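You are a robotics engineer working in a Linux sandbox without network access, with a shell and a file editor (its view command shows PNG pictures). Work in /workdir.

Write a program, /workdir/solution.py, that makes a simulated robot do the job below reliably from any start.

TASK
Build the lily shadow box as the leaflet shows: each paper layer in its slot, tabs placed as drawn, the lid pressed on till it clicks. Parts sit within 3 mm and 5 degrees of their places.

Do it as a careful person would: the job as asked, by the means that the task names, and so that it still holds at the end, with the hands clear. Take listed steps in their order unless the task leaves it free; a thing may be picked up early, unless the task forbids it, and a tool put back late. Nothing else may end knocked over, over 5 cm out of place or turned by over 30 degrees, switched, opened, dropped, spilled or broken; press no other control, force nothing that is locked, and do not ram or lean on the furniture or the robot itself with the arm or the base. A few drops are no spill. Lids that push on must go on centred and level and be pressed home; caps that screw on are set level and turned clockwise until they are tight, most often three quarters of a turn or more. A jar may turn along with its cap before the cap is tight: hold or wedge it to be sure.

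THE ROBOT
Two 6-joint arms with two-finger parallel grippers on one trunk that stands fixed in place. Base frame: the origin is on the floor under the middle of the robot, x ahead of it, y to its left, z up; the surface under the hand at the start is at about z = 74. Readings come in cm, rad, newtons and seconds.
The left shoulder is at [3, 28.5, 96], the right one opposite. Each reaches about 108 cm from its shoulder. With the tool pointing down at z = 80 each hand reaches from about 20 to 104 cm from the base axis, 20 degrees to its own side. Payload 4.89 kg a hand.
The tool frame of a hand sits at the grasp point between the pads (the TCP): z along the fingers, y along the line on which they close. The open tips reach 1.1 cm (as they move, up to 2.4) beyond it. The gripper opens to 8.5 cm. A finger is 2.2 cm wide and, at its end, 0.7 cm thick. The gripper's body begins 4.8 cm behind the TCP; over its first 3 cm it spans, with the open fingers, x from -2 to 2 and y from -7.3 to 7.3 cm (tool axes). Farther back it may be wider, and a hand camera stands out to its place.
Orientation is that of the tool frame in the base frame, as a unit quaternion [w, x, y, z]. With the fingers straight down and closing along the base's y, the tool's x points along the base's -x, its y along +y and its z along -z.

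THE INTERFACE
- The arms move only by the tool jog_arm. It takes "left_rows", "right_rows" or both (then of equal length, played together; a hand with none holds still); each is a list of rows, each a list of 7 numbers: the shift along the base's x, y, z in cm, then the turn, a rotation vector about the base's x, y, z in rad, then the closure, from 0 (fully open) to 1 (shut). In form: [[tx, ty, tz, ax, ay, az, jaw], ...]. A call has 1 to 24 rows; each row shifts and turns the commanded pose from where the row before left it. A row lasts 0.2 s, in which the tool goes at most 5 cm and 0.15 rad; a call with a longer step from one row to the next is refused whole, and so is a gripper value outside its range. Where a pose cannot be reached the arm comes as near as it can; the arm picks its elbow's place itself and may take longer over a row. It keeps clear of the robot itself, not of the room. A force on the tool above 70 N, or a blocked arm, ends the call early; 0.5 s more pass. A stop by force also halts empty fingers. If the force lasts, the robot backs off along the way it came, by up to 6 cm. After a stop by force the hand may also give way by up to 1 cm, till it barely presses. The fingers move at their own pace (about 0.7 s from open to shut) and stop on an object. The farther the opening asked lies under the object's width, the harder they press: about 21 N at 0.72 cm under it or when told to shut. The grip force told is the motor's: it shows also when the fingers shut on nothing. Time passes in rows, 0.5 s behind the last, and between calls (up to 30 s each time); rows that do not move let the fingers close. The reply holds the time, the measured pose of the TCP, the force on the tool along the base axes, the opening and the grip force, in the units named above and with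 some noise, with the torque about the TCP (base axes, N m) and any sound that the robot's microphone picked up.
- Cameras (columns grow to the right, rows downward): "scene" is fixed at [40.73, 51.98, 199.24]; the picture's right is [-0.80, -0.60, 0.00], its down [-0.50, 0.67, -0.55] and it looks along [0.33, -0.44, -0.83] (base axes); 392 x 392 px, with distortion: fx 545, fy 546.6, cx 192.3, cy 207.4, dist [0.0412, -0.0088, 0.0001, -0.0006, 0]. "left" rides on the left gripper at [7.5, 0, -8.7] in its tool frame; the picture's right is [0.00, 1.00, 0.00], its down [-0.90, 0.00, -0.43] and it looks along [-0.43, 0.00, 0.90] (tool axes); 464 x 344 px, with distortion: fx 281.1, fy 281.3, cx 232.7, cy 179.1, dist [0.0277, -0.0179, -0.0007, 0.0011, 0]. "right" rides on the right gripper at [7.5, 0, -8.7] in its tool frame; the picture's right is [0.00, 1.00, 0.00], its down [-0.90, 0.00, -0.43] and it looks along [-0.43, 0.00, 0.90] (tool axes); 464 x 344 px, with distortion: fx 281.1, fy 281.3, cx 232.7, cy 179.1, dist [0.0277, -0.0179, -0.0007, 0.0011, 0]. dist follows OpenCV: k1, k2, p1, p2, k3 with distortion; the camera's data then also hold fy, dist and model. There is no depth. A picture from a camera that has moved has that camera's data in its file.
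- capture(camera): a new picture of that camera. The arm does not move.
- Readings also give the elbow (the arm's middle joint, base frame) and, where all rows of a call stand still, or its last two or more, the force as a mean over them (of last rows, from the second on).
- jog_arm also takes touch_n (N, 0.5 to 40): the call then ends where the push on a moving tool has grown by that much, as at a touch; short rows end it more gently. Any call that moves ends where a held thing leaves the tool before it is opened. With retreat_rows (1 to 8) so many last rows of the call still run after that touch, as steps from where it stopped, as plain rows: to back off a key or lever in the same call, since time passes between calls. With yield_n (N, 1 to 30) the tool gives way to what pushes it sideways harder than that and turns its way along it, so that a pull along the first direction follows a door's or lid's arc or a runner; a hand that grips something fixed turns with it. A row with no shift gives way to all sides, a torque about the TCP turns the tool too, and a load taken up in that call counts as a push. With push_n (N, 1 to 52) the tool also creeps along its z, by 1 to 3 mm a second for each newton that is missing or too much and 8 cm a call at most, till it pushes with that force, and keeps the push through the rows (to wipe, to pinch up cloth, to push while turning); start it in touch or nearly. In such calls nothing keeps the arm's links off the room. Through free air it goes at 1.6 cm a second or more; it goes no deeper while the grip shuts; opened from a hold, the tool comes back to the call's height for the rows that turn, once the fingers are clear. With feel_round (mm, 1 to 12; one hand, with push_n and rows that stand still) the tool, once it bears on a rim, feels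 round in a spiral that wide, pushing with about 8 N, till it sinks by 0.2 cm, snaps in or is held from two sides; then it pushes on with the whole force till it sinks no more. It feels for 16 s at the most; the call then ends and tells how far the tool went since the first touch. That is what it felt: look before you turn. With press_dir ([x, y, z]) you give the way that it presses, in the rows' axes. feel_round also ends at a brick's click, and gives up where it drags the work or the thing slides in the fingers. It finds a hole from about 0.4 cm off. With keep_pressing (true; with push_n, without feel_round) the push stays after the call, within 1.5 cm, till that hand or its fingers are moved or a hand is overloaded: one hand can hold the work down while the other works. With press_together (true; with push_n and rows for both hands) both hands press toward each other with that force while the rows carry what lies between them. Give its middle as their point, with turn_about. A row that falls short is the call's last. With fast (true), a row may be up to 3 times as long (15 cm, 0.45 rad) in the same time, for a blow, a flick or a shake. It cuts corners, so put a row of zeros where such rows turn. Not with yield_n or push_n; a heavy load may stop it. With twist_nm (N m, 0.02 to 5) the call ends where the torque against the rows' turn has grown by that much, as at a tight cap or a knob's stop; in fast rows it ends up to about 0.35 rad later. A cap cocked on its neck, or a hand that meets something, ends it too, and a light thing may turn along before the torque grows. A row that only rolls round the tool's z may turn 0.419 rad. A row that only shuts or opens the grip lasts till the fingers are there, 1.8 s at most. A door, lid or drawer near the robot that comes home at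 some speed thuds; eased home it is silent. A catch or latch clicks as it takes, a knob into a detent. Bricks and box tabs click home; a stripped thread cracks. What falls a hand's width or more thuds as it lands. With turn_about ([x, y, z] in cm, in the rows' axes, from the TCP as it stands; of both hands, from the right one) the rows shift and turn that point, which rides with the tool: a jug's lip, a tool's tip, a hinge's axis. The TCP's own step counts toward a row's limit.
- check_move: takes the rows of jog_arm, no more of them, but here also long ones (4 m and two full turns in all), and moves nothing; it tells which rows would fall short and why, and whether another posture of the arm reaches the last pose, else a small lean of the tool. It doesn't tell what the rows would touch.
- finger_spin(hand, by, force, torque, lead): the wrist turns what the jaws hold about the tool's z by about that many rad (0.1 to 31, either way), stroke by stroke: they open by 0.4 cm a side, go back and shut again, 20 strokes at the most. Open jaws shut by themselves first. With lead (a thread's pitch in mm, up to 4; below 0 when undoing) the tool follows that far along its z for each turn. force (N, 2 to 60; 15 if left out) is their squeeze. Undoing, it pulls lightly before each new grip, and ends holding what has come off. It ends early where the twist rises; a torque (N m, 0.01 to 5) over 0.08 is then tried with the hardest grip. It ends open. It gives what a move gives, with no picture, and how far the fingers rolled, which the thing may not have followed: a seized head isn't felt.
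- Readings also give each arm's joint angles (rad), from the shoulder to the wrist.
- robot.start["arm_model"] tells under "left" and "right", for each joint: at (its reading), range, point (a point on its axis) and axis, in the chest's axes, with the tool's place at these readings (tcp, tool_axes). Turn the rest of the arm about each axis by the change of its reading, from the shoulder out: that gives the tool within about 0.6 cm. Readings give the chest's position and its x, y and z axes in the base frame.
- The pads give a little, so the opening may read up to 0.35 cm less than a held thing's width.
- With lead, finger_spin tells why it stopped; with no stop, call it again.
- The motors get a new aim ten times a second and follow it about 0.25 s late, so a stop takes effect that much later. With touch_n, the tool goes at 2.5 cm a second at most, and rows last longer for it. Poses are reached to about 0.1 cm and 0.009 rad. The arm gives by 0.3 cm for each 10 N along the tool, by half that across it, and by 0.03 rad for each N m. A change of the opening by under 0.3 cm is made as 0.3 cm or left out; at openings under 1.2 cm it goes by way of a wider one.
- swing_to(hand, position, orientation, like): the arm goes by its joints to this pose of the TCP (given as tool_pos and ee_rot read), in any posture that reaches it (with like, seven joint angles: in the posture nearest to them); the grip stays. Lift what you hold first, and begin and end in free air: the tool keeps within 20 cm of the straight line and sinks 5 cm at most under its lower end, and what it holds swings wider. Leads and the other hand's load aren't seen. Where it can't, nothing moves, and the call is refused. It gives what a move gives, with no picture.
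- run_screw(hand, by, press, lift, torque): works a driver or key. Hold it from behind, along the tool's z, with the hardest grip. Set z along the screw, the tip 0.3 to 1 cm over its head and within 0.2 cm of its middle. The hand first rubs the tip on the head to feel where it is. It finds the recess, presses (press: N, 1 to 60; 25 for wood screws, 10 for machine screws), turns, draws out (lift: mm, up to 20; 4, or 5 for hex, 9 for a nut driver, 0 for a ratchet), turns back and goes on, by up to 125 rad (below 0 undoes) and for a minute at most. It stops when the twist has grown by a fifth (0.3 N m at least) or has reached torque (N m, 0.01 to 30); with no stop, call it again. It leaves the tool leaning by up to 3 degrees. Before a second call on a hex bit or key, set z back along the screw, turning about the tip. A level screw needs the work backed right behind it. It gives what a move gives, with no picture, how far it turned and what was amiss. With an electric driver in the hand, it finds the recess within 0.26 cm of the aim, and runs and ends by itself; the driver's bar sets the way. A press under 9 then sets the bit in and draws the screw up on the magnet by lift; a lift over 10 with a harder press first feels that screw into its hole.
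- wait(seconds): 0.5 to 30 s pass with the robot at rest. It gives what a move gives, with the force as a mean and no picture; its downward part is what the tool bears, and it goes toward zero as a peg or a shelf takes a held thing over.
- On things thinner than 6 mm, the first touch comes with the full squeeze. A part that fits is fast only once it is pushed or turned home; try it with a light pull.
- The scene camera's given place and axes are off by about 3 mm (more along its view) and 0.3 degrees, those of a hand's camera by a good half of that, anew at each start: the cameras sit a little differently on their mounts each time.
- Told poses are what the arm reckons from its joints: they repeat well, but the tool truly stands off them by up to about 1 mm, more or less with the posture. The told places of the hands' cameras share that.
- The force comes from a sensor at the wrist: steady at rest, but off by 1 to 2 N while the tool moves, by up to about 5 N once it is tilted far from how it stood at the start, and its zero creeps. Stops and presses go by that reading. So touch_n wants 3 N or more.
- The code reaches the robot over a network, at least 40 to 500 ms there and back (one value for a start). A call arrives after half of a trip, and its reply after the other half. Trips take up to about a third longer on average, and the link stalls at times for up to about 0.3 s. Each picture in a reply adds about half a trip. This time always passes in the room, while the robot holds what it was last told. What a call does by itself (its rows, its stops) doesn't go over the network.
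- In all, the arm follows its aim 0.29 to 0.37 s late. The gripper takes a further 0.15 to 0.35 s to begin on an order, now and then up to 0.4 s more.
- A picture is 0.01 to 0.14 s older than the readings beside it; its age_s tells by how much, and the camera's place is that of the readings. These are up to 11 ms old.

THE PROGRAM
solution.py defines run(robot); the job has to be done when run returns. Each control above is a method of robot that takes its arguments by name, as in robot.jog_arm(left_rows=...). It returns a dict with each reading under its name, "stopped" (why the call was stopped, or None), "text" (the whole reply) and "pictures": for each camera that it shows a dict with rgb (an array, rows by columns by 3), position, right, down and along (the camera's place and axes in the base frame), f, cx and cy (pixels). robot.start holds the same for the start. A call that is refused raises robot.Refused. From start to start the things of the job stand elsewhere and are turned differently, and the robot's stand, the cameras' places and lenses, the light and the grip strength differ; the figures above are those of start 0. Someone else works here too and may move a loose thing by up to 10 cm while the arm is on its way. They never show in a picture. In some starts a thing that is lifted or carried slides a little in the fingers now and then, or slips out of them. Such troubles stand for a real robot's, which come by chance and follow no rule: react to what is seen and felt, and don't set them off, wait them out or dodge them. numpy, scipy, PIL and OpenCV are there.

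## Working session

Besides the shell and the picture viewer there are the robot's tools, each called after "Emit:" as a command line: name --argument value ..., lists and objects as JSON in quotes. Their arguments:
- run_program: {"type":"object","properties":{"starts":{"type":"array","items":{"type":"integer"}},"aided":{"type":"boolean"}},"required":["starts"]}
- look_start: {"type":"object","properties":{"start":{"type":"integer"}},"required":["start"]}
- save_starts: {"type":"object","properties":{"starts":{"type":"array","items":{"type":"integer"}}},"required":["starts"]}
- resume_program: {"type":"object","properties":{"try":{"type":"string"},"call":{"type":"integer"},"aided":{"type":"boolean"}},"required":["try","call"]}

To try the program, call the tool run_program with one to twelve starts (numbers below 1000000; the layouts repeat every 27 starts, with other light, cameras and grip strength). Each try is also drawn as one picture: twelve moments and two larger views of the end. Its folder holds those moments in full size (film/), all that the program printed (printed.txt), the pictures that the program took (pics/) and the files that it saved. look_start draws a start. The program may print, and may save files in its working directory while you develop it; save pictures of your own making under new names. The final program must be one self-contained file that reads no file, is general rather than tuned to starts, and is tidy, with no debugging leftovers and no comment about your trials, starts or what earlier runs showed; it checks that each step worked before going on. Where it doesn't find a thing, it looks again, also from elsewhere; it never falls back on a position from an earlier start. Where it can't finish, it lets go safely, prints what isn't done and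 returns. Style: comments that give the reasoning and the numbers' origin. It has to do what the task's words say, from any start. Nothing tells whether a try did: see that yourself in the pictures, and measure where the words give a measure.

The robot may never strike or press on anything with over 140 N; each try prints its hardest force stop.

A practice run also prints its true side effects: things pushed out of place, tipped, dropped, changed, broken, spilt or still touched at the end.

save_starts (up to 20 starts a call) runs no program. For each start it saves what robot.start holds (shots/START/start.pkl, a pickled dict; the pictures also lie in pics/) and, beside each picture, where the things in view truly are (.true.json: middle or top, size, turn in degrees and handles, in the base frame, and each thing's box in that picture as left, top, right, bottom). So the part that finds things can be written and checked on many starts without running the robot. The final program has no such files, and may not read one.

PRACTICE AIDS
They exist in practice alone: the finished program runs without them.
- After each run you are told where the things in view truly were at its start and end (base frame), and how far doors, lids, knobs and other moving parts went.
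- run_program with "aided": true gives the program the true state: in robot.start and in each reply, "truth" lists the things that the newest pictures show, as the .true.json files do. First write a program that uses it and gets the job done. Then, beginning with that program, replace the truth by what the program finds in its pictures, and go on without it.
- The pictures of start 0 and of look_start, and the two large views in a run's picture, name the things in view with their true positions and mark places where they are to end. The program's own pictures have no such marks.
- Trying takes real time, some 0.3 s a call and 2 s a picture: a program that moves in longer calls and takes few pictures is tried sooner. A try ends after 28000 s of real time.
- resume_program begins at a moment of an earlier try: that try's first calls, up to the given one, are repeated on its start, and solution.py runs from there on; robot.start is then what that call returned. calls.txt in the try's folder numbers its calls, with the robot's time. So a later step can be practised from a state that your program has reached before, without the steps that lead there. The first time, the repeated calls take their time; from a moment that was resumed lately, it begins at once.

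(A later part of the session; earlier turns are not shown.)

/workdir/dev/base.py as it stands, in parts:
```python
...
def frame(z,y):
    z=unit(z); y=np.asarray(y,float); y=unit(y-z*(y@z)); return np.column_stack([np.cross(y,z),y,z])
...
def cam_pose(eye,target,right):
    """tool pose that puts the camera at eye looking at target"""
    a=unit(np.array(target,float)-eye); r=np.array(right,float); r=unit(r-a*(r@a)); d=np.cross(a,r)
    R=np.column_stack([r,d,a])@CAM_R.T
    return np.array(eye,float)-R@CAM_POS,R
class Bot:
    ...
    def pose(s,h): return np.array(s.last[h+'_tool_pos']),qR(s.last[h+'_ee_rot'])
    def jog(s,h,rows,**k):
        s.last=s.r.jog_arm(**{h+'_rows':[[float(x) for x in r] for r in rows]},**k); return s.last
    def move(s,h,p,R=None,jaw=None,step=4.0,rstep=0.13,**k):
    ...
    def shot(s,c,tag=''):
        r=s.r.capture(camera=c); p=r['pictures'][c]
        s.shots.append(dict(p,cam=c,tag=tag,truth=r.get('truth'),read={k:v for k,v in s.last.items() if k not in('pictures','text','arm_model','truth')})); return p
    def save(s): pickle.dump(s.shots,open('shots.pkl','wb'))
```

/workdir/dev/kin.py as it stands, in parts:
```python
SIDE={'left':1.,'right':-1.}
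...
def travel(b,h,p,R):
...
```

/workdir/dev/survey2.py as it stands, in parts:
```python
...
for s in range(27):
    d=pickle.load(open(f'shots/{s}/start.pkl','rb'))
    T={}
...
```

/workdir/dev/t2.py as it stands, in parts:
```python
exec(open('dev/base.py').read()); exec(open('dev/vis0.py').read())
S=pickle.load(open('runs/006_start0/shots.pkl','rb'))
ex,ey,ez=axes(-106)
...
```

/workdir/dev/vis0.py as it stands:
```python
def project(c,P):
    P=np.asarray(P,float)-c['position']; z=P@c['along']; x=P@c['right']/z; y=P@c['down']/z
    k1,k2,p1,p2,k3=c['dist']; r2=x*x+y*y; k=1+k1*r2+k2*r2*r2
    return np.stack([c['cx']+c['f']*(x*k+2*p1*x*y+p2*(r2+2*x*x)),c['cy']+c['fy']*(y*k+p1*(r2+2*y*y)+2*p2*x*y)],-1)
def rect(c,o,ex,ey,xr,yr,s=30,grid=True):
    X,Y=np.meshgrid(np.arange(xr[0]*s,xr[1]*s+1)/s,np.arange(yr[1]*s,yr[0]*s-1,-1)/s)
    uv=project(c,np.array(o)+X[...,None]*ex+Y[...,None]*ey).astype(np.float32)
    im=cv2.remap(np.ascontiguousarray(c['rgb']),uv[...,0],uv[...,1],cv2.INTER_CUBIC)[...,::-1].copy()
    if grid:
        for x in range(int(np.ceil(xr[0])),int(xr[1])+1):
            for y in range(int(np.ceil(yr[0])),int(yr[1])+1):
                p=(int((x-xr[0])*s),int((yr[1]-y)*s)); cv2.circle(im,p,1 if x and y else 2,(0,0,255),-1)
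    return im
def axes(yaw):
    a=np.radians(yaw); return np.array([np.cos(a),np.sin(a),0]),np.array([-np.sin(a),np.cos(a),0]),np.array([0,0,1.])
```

View /workdir/view/a.png

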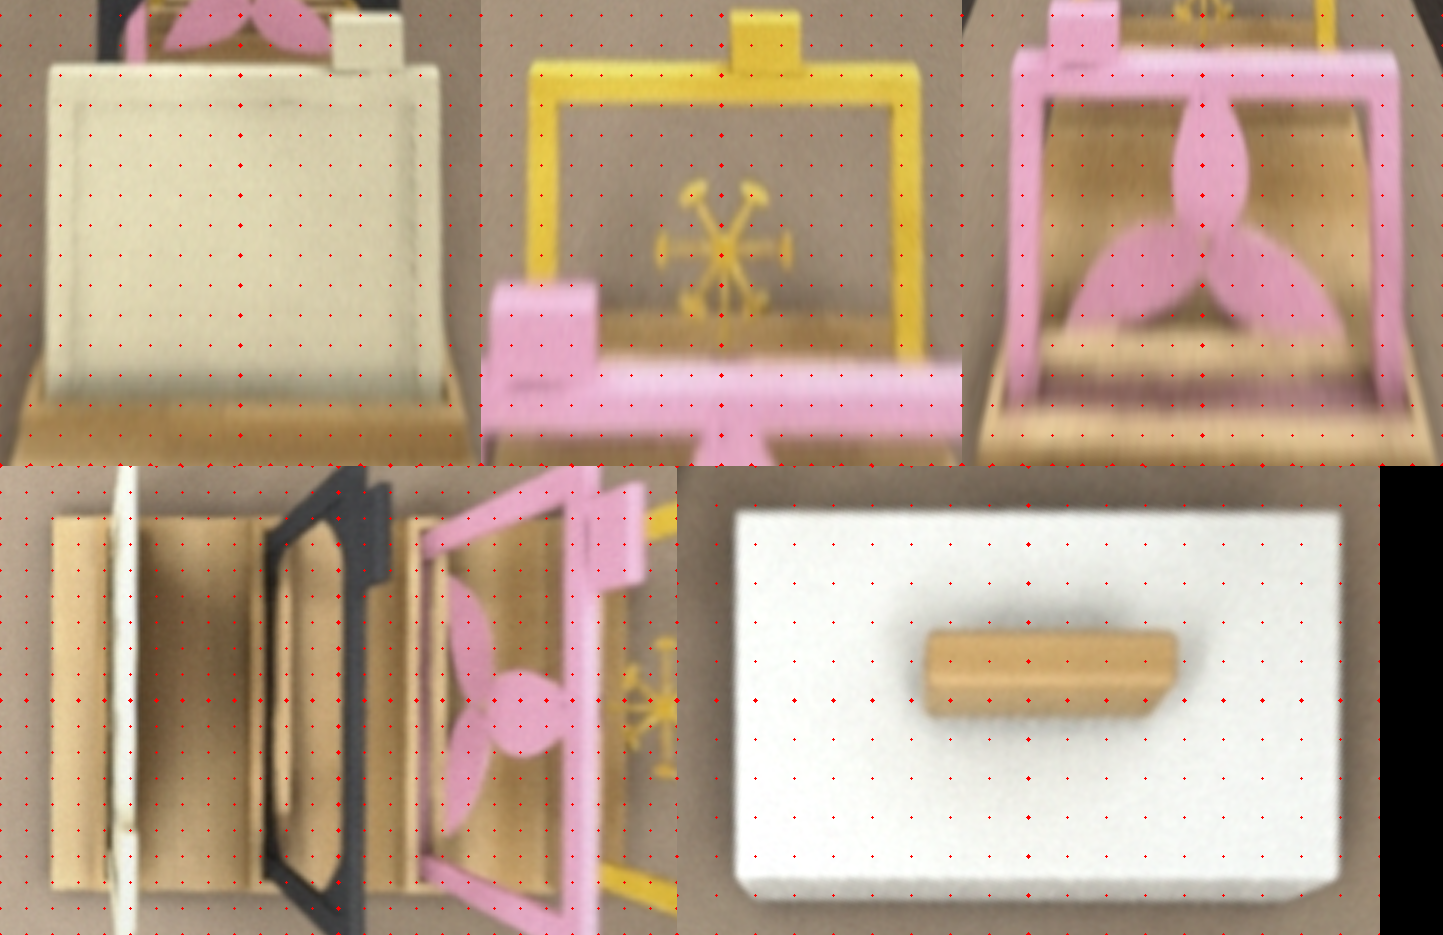

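```bash
cd /workdir; cat > dev/e3.py <<'E'
def T(b,n): return [t for t in b.truth if t['name']==n][0]
def grip(b,h,j):
    b.jaw[h]=j; b.jog(h,[[0,0,0,0,0,0,j]]); b.jog(h,[[0,0,0,0,0,0,j]]*3); print('grip',b.last[h+'_grip_width'],b.last[h+'_grasp_force'],b.last[h+'_contact_force'])
L=[('cream',4.2,'right'),('blue',1.4,'left'),('teal',-1.6,'left'),('pink',-4.4,'right'),('red',4.2,'left'),('yellow',1.2,'right'),('green',-1.6,'left'),('black',-4.4,'right')]
def run(robot):
    b=Bot(robot); b.truth=robot.start['truth']
    bx=T(b,'shadow box'); bc=np.array(bx['centre']); bex,bey,ez=axes(bx['yaw'])
    for k,(n,tx,h) in enumerate(L):
        o='left' if h=='right' else 'right'; sg=SIDE[h]
        t=T(b,n+' paper layer'); c=np.array(t['centre']); ex,ey,ez=axes(t['yaw'])
        # watcher
        eye=np.array([50,-12*sg+bc[1],103]); p,R=cam_pose(eye,[bc[0],bc[1],91],[0,1,0])
        b.jaw[o]=0; travel(b,o,np.array([55,-35*sg,110]),frame([0,0,-1],[0,1,0]))
        s=np.sign(tx)
        mk=lambda ex: np.column_stack([s*ex,np.cross([0,0,-1],s*ex),[0,0,-1]])
        R=mk(ex); p=c+ex*tx; p[2]=89.5
        b.jaw[h]=0.7
        travel(b,h,p+[-6,0,8],R); b.move(h,p+[0,0,4],R); b.shot(h,'pre'+n)
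        b.move(h,p,R,step=1,touch_n=6); grip(b,h,1); b.shot(h,'grip'+n)
        b.move(h,p+[0,0,2.5],R,step=1); b.move(h,p+[0,0,14]-ey*3,R,step=2); b.shot(h,'lift'+n)
        R=mk(bex); p=bc+bex*tx+bey*(3.15-0.9*k); p[2]=89.5+12.5
        travel(b,h,np.array([68,p[1],104]),R)
        b.move(h,p+[0,0,2],R)
        pw,Rw=cam_pose(eye,[bc[0],bc[1],91],[0,1,0])
        travel(b,o,pw,Rw); b.shot(o,'watchhi'+n)
        b.move(h,p,R,step=1); b.move(h,p,R); b.shot(h,'over'+n)
        print([t for t in b.shots[-1]['truth'] if t['name'] in(n+' paper layer','shadow box')])
        b.move(h,p-[0,0,12.4],R,step=.5,touch_n=4); b.shot(h,'in'+n)
        print([t for t in b.shots[-1]['truth'] if t['name'] in(n+' paper layer','shadow box')])
        grip(b,h,.85); b.move(h,b.pose(h)[0]+[0,0,6],R); 
        travel(b,o,np.array([55,-35*sg,110]),frame([0,0,-1],[0,1,0]))
        b.save()
    b.shot(h)
    b.save()
E
cat dev/base.py dev/kin.py dev/vis0.py dev/e3.py > solution.py
```

```text
(no output)
```

Emit:
run_program --starts '[6]' --aided true

```text
start 6: the program ran to its end; ended at 282 s after 197 calls; force stops 0; side effects: shadow pink on the floor; picture: runs/008_start6/film.png
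truly, at the start (base frame, cm): shadow box middle [77.3, -3.2, 80.4], turned 84.0 degrees; black paper layer middle [71.1, -37.8, 81.6], turned -101.0 degrees; green paper layer middle [84.7, 17.9, 81.6], turned -109.0 degrees; yellow paper layer middle [82.8, -40.0, 81.6], turned -101.0 degrees; red paper layer middle [73.8, 21.6, 81.6], turned -109.0 degrees; pink paper layer middle [76.9, -38.9, 81.6], turned -101.0 degrees; teal paper layer middle [90.4, 15.9, 81.6], turned -109.0 degrees; blue paper layer middle [79.5, 19.7, 81.6], turned -109.0 degrees; cream paper layer middle [65.2, -36.6, 81.6], turned -101.0 degrees; shadow box lid middle [69.6, -18.9, 76.9], turned -6.0 degrees; slotted rack middle [82.1, 18.8, 75.1], turned -109.0 degrees
truly, at the end (base frame, cm): shadow box middle [76.7, -3.4, 80.4], turned 79.0 degrees; black paper layer middle [80.3, -4.6, 93.6], turned 84.0 degrees; green paper layer middle [78.4, -4.0, 90.0], turned 76.0 degrees; yellow paper layer middle [79.0, -3.0, 89.9], turned 88.0 degrees; red paper layer middle [77.1, -3.4, 81.8], turned 79.0 degrees; pink paper layer middle [42.0, 6.6, 0.2], turned 11.0 degrees; teal paper layer middle [62.2, -4.5, 74.2], turned 91.0 degrees; blue paper layer middle [74.5, -2.9, 81.8], turned 79.0 degrees; cream paper layer middle [73.6, -2.8, 81.8], turned 79.0 degrees; shadow box lid middle [69.6, -19.0, 76.9], turned -6.0 degrees; leaflet middle [112.0, -8.0, 87.3], turned -78.0 degrees; slotted rack middle [82.1, 18.8, 75.1], turned -109.0 degrees
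ove [ 71.94  -33.481  93.5  ] err [-0.03  -0.059 -0.01 ] 0.005 [-0.077  0.473  0.     1.524  1.998  1.567  1.684] [-0.2  0.7 -0.1]
right move [ 71.94  -33.481  89.5  ] err [-0.02  -0.019  0.   ] 0.008 [-0.073  0.515  0.     1.573  2.091  1.576  1.688] [-0.7  0.5 -0.1]
grip 0.4 17.3 [-1.0, 0.6, 0.2]
right move [ 71.94  -33.481  92.   ] err [ 0.03  -0.019 -0.01 ] 0.006 [-0.073  0.489  0.     1.541  2.035  1.576  1.688] [ 0.4  0.4 -0.8]
right move [ 68.995 -32.908 103.5  ] err [-0.025  0.048  0.02 ] 0.010 [-0.07   0.335  0.     1.45   1.782  1.567  1.702] [ 0.4  0.5 -0.7]
right travel [ 68.     -7.905 104.   ] [0.    0.005 0.   ] [ 0.312  0.506  1.192  1.698  1.571 -1.154] 14.1 [ 0.311  0.506  0.     1.192  1.695  1.566 -1.155] minz 103.5
right move [ 79.973  -7.905 104.   ] err [ 0.007 -0.005  0.05 ] 0.004 [ 0.267  0.826  0.     0.658  1.487  1.574 -1.199] [-0.3  0.3 -0.3]
left travel [ 60.627   4.663 101.624] [ 0.023 -0.053  0.026] [0.354 0.24  2.013 2.997 1.46  0.103] 37.9 [0.354 0.239 0.    2.007 2.985 1.459 0.099] minz 101.6
right move [ 79.973  -7.905 102.   ] err [ 0.057 -0.215  0.78 ] 0.012 [ 0.265  0.817  0.     0.707  1.532  1.576 -1.199] [-1.2 -6.7 14.9]
right move [ 79.973  -7.905 102.   ] err [ 0.027 -0.185  0.57 ] 0.007 [ 0.265  0.824  0.     0.702  1.527  1.576 -1.206] [ -1.2 -11.5  23.7]
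[{'name': 'shadow box', 'centre': [76.7, -3.0, 80.9], 'size': [15.7, 9.5, 12.8], 'yaw': 78.0, 'tilt': 4, 'foot_top_z': [74.0, 87.8]}, {'name': 'black paper layer', 'centre': [80.7, -4.5, 94.1], 'size': [13.2, 0.4, 13.6], 'yaw': 84.0, 'tilt': 4, 'foot_top_z': [86.9, 101.3]}]
stopped stopped in row 3 (right hand): the force on the tool changed by as much as was asked; the commanded pose now lies on the row's line, as far along as the tool got
right move [79.973 -7.905 89.6  ] err [ 0.127 -0.185 12.33 ] 0.009 [ 0.265  0.819  0.     0.724  1.548  1.574 -1.206] [ 0.3  0.4 -0.6]
[{'name': 'shadow box', 'centre': [76.7, -3.4, 80.4], 'size': [15.7, 9.5, 12.8], 'yaw': 79.0, 'tilt': 0, 'foot_top_z': [74.0, 86.8]}, {'name': 'black paper layer', 'centre': [80.6, -4.5, 94.3], 'size': [13.2, 0.4, 13.6], 'yaw': 84.0, 'tilt': 1, 'foot_top_z': [87.5, 101.2]}]
grip 1.27 0.0 [0.1, 0.5, -0.3]
right move [ 80.1   -8.09 108.  ] err [-0.04  0.02  0.05] 0.004 [ 0.265  0.853  0.     0.504  1.36   1.573 -1.197] [ 0.   0.  -0.7]
left travel [ 55.  35. 110.] [-0.03 -0.02  0.  ] [-0.132 -0.031  1.711  1.68   1.571 -0.132] 28.1 [-0.134 -0.033  0.     1.714  1.681  1.566 -0.14 ] minz 101.7
```

```bash
cd /workdir; grep -n -E "^grip|stopped|^\[\{|UNREACH" runs/008_start6/printed.txt | cut -c1-330 | sed "s/'size': [^]]*], //g; s/'foot_top_z': //g; s/'name': //g; s/'centre': //g"
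cat > dev/shots.py <<'E'
import sys,pickle,cv2,numpy as np,re
# usage: shots.py run out scale cols regex
S=pickle.load(open(sys.argv[1]+'/shots.pkl','rb')); out,sc,cols=sys.argv[2],float(sys.argv[3]),int(sys.argv[4])
ims=[]
for k,s in enumerate(S):
    if re.fullmatch(sys.argv[5],s['tag']) or re.fullmatch(sys.argv[5],str(k)):
        i=cv2.resize(np.ascontiguousarray(s['rgb'][...,::-1]),None,fx=sc,fy=sc,interpolation=cv2.INTER_CUBIC if sc>=1 else cv2.INTER_AREA); cv2.putText(i,f"{k} {s['tag']}",(2,12),0,0.45,(0,0,255),1); ims.append(i)
H=max(i.shape[0] for i in ims);W=max(i.shape[1] for i in ims)
o=np.zeros(((len(ims)+cols-1)//cols*H,cols*W,3),np.uint8)
for k,i in enumerate(ims): o[k//cols*H:k//cols*H+i.shape[0],k%cols*W:k%cols*W+i.shape[1]]=i
cv2.imwrite(out,o)
E
python dev/shots.py runs/008_start6 view/a.png 1 3 '.*(cream|blue)'
```

```text
5:grip 0.4 18.0 [-0.8, 0.5, 0.4]
13:[{'shadow box', [77.3, -3.2, 80.4], 'yaw': 84.0, 'tilt': 0, [74.0, 86.8]}, {'cream paper layer', [74.3, -3.0, 94.1], 'yaw': 84.0, 'tilt': 0, [87.3, 100.9]}]
14:stopped stopped in row 24 (right hand): the force on the tool changed by as much as was asked; the commanded pose now lies on the row's line, as far along as the tool got
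16:[{'shadow box', [77.3, -3.2, 80.4], 'yaw': 84.0, 'tilt': 0, [74.0, 86.8]}, {'cream paper layer', [74.2, -2.9, 82.9], 'yaw': 84.0, 'tilt': 1, [76.0, 89.7]}]
17:grip 1.27 0.0 [0.3, -0.1, 0.0]
24:grip 0.4 17.5 [-0.2, 0.1, 1.1]
32:[{'shadow box', [77.3, -3.2, 80.4], 'yaw': 84.0, 'tilt': 0, [74.0, 86.8]}, {'blue paper layer', [75.1, -2.9, 94.0], 'yaw': 84.0, 'tilt': 0, [87.1, 100.8]}]
34:[{'shadow box', [77.3, -3.2, 80.4], 'yaw': 84.0, 'tilt': 0, [74.0, 86.8]}, {'blue paper layer', [75.1, -2.9, 81.8], 'yaw': 84.0, 'tilt': 0, [75.0, 88.6]}]
35:grip 1.27 0.0 [0.1, 0.0, 0.3]
42:grip 0.4 17.3 [-0.2, 0.2, 0.1]
50:[{'shadow box', [77.3, -3.2, 80.4], 'yaw': 84.0, 'tilt': 0, [74.0, 86.8]}, {'teal paper layer', [76.0, -2.9, 94.0], 'yaw': 84.0, 'tilt': 0, [87.2, 100.9]}]
51:stopped stopped in row 3 (left hand): the force on the tool changed by as much as was asked; the commanded pose now lies on the row's line, as far along as the tool got
53:[{'shadow box', [77.3, -3.2, 80.4], 'yaw': 84.0, 'tilt': 0, [74.0, 86.8]}, {'teal paper layer', [76.0, -2.9, 93.5], 'yaw': 84.0, 'tilt': 1, [86.6, 100.4]}]
54:grip 1.27 0.2 [-0.4, -0.3, 0.3]
61:grip 0.4 16.7 [-0.3, 0.5, 0.3]
69:[{'shadow box', [77.3, -3.2, 80.4], 'yaw': 84.0, 'tilt': 0, [74.0, 86.8]}, {'pink paper layer', [76.9, -3.3, 94.1], 'yaw': 84.0, 'tilt': 0, [87.3, 100.9]}]
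70:stopped stopped in row 3 (right hand): the force on the tool changed by as much as was asked; the commanded pose now lies on the row's line, as far along as the tool got
72:[{'shadow box', [77.3, -3.2, 80.4], 'yaw': 84.0, 'tilt': 0, [74.0, 86.8]}, {'pink paper layer', [76.9, -3.4, 93.6], 'yaw': 84.0, 'tilt': 0, [86.8, 100.4]}]
73:grip 1.27 0.0 [-0.1, 0.1, 0.2]
80:grip 0.4 17.2 [-0.3, -0.5, 0.8]
88:[{'shadow box', [77.3, -3.2, 80.4], 'yaw': 84.0, 'tilt': 0, [74.0, 86.8]}, {'red paper layer', [77.9, -3.2, 94.1], 'yaw': 84.0, 'tilt': 1, [87.3, 100.9]}]
89:stopped stopped in row 1 (left hand): the force on the tool changed by as much as was asked; the commanded pose now lies on the row's line, as far along as the tool got
91:[{'shadow box', [77.3, -3.2, 80.4], 'yaw': 84.0, 'tilt': 0, [74.0, 86.8]}, {'red paper layer', [77.8, -3.2, 81.8], 'yaw': 84.0, 'tilt': 0, [75.0, 88.6]}]
92:grip 1.27 0.1 [-0.2, 0.4, 0.6]
99:grip 0.4 17.3 [-0.2, 0.7, 0.2]
107:[{'shadow box', [77.3, -3.2, 80.4], 'yaw': 84.0, 'tilt': 0, [74.0, 86.8]}, {'yellow paper layer', [78.6, -3.6, 94.1], 'yaw': 84.0, 'tilt': 0, [87.2, 100.9]}]
108:stopped stopped in row 3 (right hand): the force on the tool changed by as much as was asked; the commanded pose now lies on the row's line, as far along as the tool got
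110:[{'shadow box', [77.3, -3.2, 80.4], 'yaw': 84.0, 'tilt': 0, [74.0, 86.8]}, {'yellow paper layer', [78.6, -3.6, 93.6], 'yaw': 84.0, 'tilt': 0, [86.8, 100.5]}]
111:grip 1.27 0.1 [0.2, 0.4, 0.1]
118:grip 0.4 17.8 [0.0, -0.2, 0.6]
126:[{'shadow box', [77.3, -3.2, 80.4], 'yaw': 84.0, 'tilt': 0, [74.0, 86.8]}, {'green paper layer', [79.0, -3.0, 94.3], 'yaw': 85.0, 'tilt': 3, [87.4, 101.1]}]
127:stopped stopped in row 2 (left hand): the force on the tool changed by as much as was asked; the commanded pose now lies on the row's line, as far along as the tool got
129:[{'shadow box', [77.3, -3.2, 80.4], 'yaw': 84.0, 'tilt': 0, [74.0, 86.8]}, {'green paper layer', [79.0, -2.9, 94.2], 'yaw': 85.0, 'tilt': 3, [87.4, 101.1]}]
130:grip 1.27 0.1 [-0.6, -0.1, -0.1]
137:grip 0.4 17.3 [-1.0, 0.6, 0.2]
145:[{'shadow box', [76.7, -3.0, 80.9], 'yaw': 78.0, 'tilt': 4, [74.0, 87.8]}, {'black paper layer', [80.7, -4.5, 94.1], 'yaw': 84.0, 'tilt': 4, [86.9, 101.3]}]
146:stopped stopped in row 3 (right hand): the force on the tool changed by as much as was asked; the commanded pose now lies on the row's line, as far along as the tool got
148:[{'shadow box', [76.7, -3.4, 80.4], 'yaw': 79.0, 'tilt': 0, [74.0, 86.8]}, {'black paper layer', [80.6, -4.5, 94.3], 'yaw': 84.0, 'tilt': 1, [87.5, 101.2]}]
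149:grip 1.27 0.0 [0.1, 0.5, -0.3]
```

View /workdir/view/a.png

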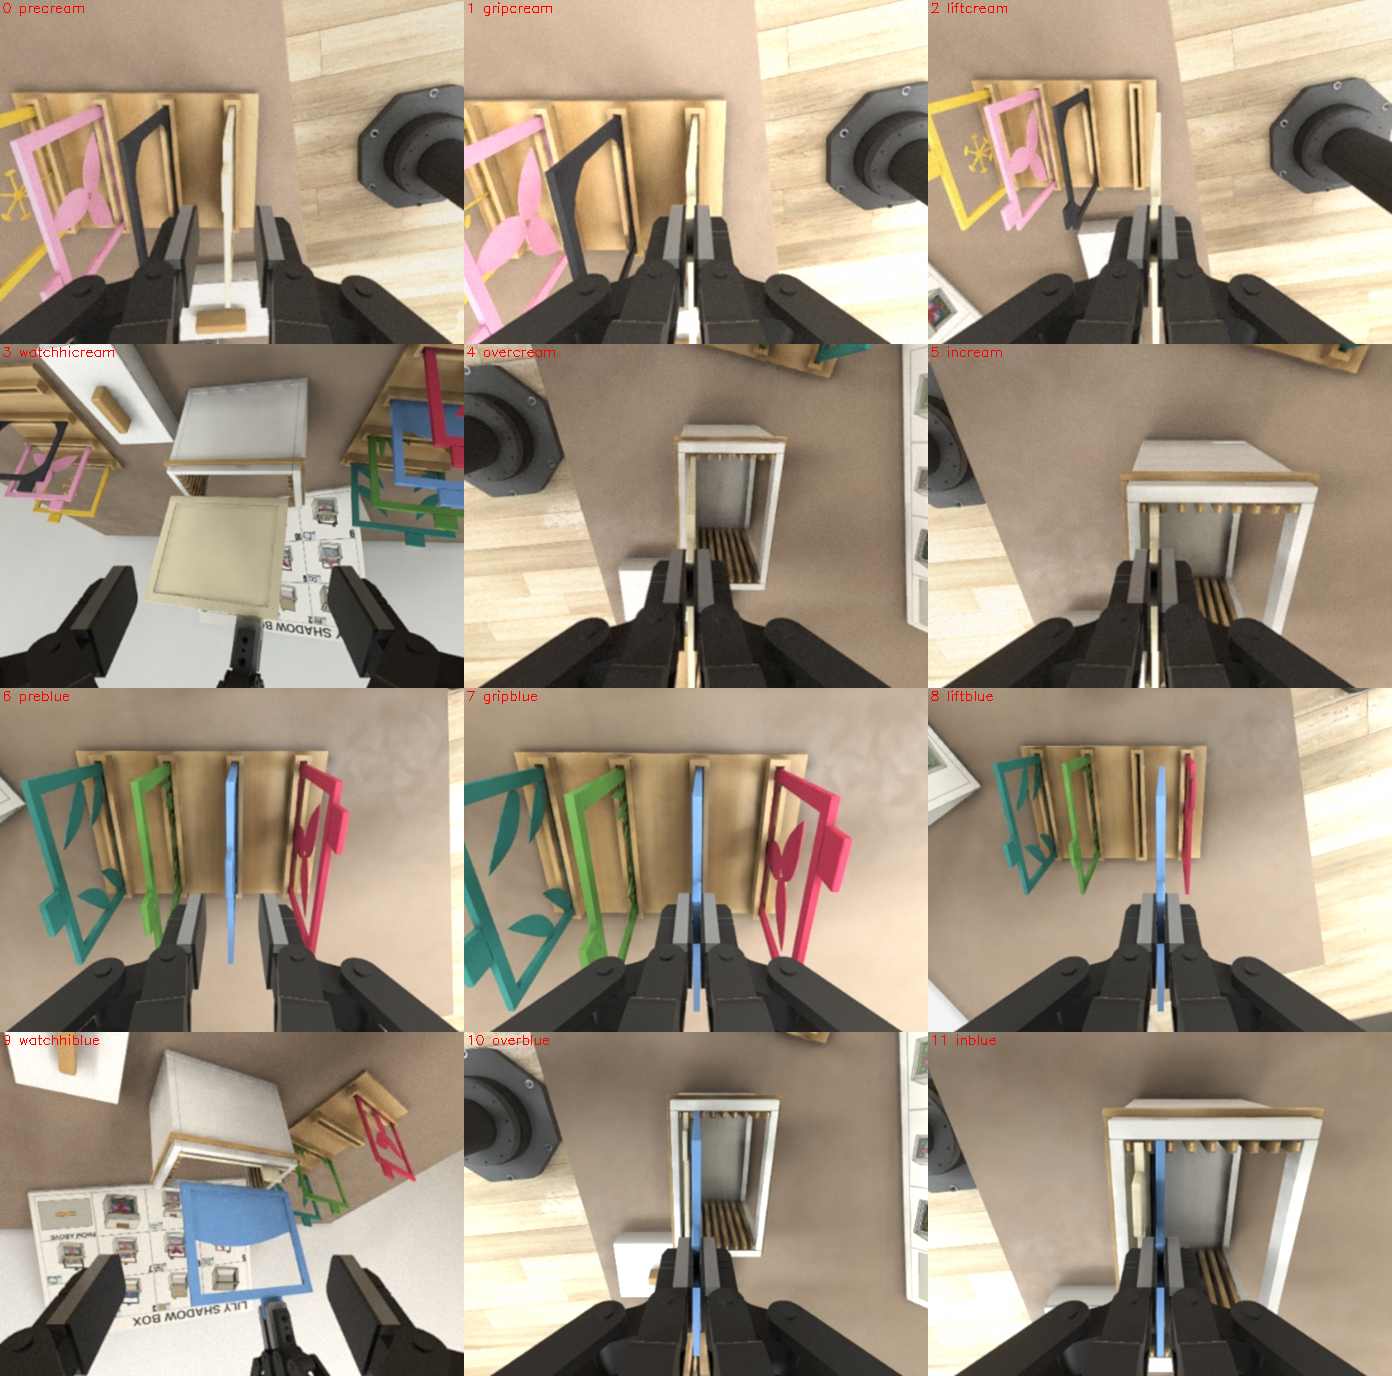

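```bash
cd /workdir; python dev/shots.py runs/008_start6 view/a.png 1 3 'watchhi(teal|pink|red|yellow|green|black)'
cat > dev/t3.py <<'E'
exec(open('dev/base.py').read()); exec(open('dev/vis0.py').read())
ims=[]
for s in range(0,27,1):
    d=pickle.load(open(f'shots/{s}/start.pkl','rb'))
    a=rect(d['pictures']['left'],[0,0,74],np.array([0,-1.,0]),np.array([1.,0,0]),(-70,0),(45,100),1.6,False)
    b=rect(d['pictures']['right'],[0,0,74],np.array([0,-1.,0]),np.array([1.,0,0]),(0,70),(45,100),1.6,False)
    im=np.hstack([a,b]); im[int(40*1.6),::3]=(0,0,255); cv2.putText(im,str(s),(2,12),0,0.45,(0,0,255),1); ims.append(im)
ims+= [ims[0]*0]*3
cv2.imwrite('view/b.png',np.vstack([np.hstack(ims[i*6:i*6+6]) for i in range(5)]))
E
python dev/t3.py
```

```text
(no output)
```

View /workdir/view/a.png

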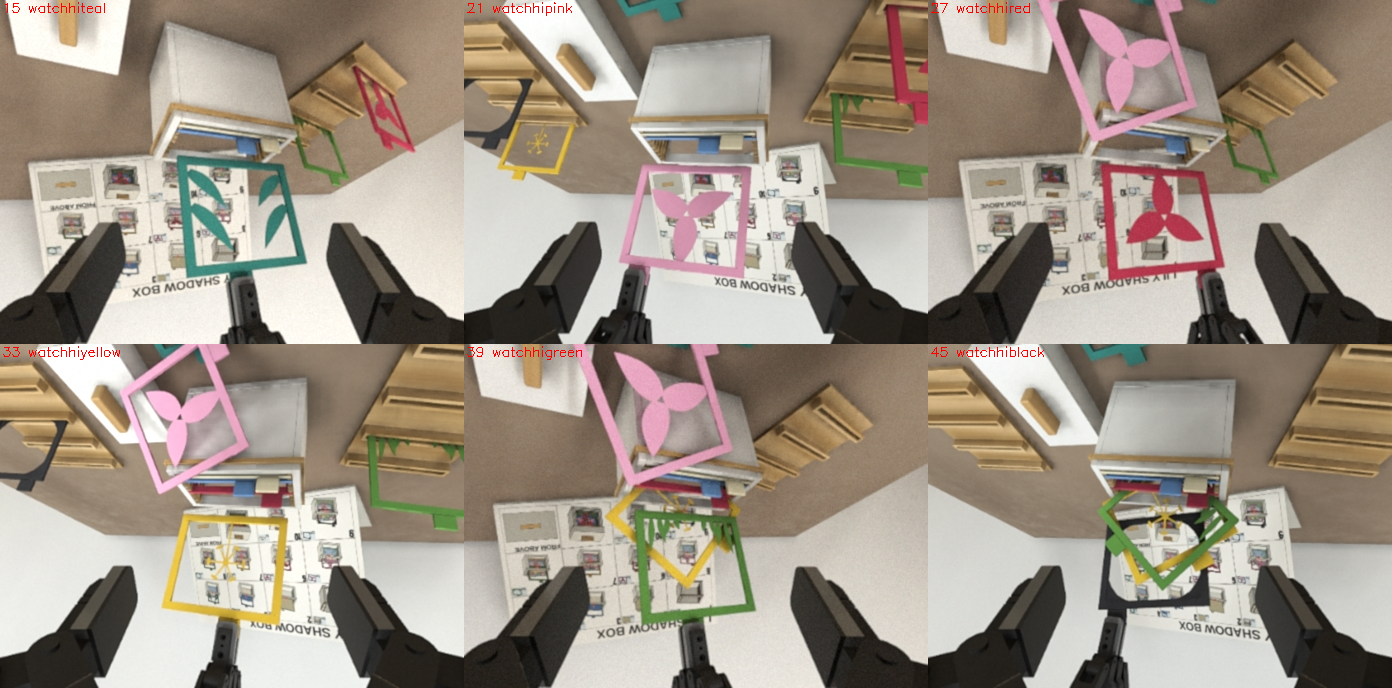

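View /workdir/view/b.png

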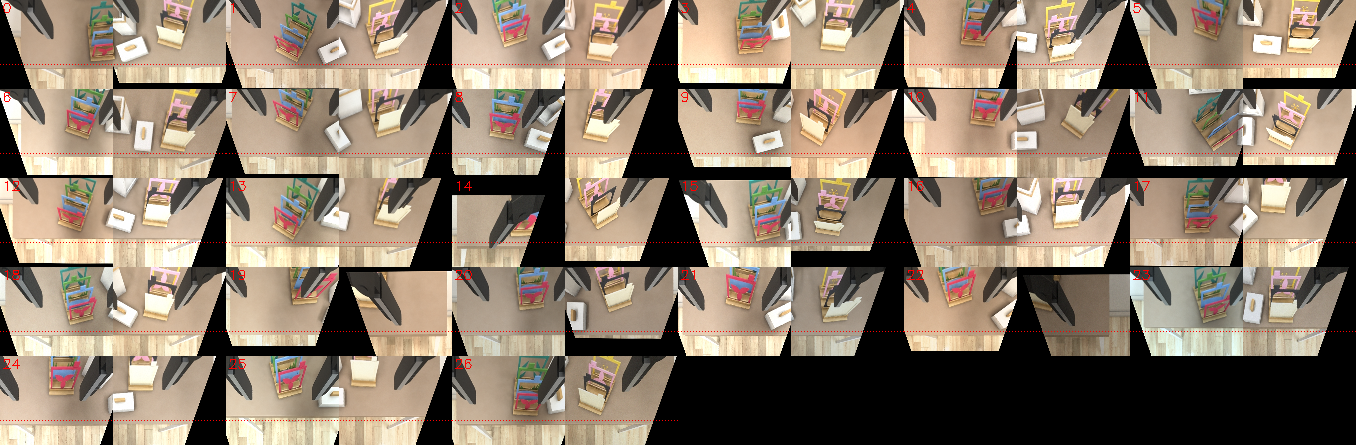

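```bash
cd /workdir; cat > dev/t4.py <<'E'
exec(open('dev/base.py').read()); exec(open('dev/vis0.py').read())
import json
def table_colour(c):
    X,Y=np.meshgrid(np.arange(64,106,.7),np.arange(-55,55,.7)); P=np.stack([X,Y,X*0+74],-1).reshape(-1,3)
    P=P[(P-c['position'])@c['along']>0.5*np.linalg.norm(P-c['position'],axis=1)]
    uv=np.round(project(c,P)).astype(int); H,W=c['rgb'].shape[:2]
    ok=(uv>=0).all(1)&(uv[:,0]<W)&(uv[:,1]<H); px=cv2.GaussianBlur(c['rgb'],(0,0),1)[uv[ok,1],uv[ok,0]].astype(float)
    l=np.log(px+2); f=np.c_[l[:,0]-l[:,1],l[:,2]-l[:,1],l[:,1]*.2]
    f0=f[(px[:,1]>60)&(px[:,1]<215)&(f[:,0]>0.03)&(f[:,1]>-.3)]
    m=np.median(f0,0)
    for _ in range(8):
        w=np.exp(-((f0-m)**2).sum(1)/2/.04**2); m=w@f0/w.sum()
    g=np.exp(m[2]*5); return np.array([g*np.exp(m[0]),g,g*np.exp(m[1])])
def chroma(p): return np.array([np.log(p[0]/p[1]),np.log(p[2]/p[1]),p[1]])
if __name__=='__main__':
  S=pickle.load(open('runs/008_start6/shots.pkl','rb'))
  for s in S[:14]: print(s['cam'],s['tag'],chroma(table_colour(s)))
  D={}
  for s in range(40):
    d=pickle.load(open(f'shots/{s}/start.pkl','rb'))
    for cn,c in d['pictures'].items():
        tc=table_colour(c); D.setdefault('table',[]).append(chroma(tc))
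        if cn=='scene': continue
        for t in json.load(open(f'shots/{s}/pics/000_{cn}.true.json'))['things']:
            ex,ey,ez=axes(t['yaw']); C=np.array(t['centre'])
            if 'layer' in t['name']: P=C+np.linspace(-6,6,20)[:,None]*ex+4.5*ez-.2*ey
            elif 'lid' in t['name']: P=C+np.linspace(-6,6,20)[:,None]*ex+.5*ez-3*ey
            elif 'rack' in t['name']: P=C+np.linspace(-6,6,20)[:,None]*ex-.3*ez-10.7*ey
            else: continue
            uv=np.round(project(c,P)).astype(int); ok=(uv>=0).all(1)&(uv[:,0]<464)&(uv[:,1]<344)&((uv[:,1]<220)|(abs(uv[:,0]-232)<90))
            if ok.sum()>10: D.setdefault(t['name'],[]).append(chroma((np.median(c['rgb'][uv[ok,1],uv[ok,0]],0)+2)/tc))
  for k,v in D.items(): print(k,len(v),*np.percentile(v,[5,50,95],axis=0).T)
E
python dev/t4.py
```

```text
right precream [  0.142  -0.161 147.333]
right gripcream [  0.141  -0.158 180.218]
right liftcream [  0.141  -0.163 156.996]
left watchhicream [  0.125  -0.158 113.037]
right overcream [  0.143  -0.175 129.695]
right incream [  0.136  -0.167 143.29 ]
left preblue [  0.109  -0.138 171.242]
left gripblue [  0.11   -0.145 165.299]
left liftblue [  0.111  -0.142 164.029]
right watchhiblue [  0.148  -0.178 130.18 ]
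left overblue [  0.12   -0.157 141.167]
left inblue [  0.114  -0.152 153.408]
left preteal [  0.118  -0.154 129.173]
left gripteal [  0.117  -0.155 147.56 ]
table 120 [0.091 0.136 0.189] [-0.212 -0.165 -0.124] [108.673 150.675 178.292]
black paper layer 30 [-0.102 -0.03   0.13 ] [-0.102  0.143  0.176] [0.448 0.486 0.843]
yellow paper layer 24 [-0.093 -0.033  0.02 ] [-0.774 -0.538 -0.319] [1.159 1.447 1.503]
pink paper layer 28 [0.028 0.079 0.162] [0.081 0.253 0.281] [1.035 1.28  1.316]
cream paper layer 33 [-0.164 -0.12  -0.1  ] [0.022 0.067 0.134] [1.495 1.572 1.666]
shadow box lid 51 [-0.171 -0.126 -0.111] [0.113 0.134 0.18 ] [1.424 1.547 1.729]
slotted rack 48 [-0.014  0.045  0.075] [-0.223 -0.165 -0.136] [0.83  1.174 1.383]
green paper layer 29 [-0.558 -0.521 -0.41 ] [-0.622 -0.553 -0.389] [0.79  0.864 1.065]
red paper layer 33 [0.208 0.695 0.974] [0.064 0.415 0.486] [0.394 0.486 0.714]
teal paper layer 25 [-0.956 -0.842 -0.554] [0.041 0.053 0.083] [0.69  0.765 0.965]
blue paper layer 33 [-0.409 -0.302 -0.145] [0.123 0.346 0.429] [0.774 0.9   1.123]
```

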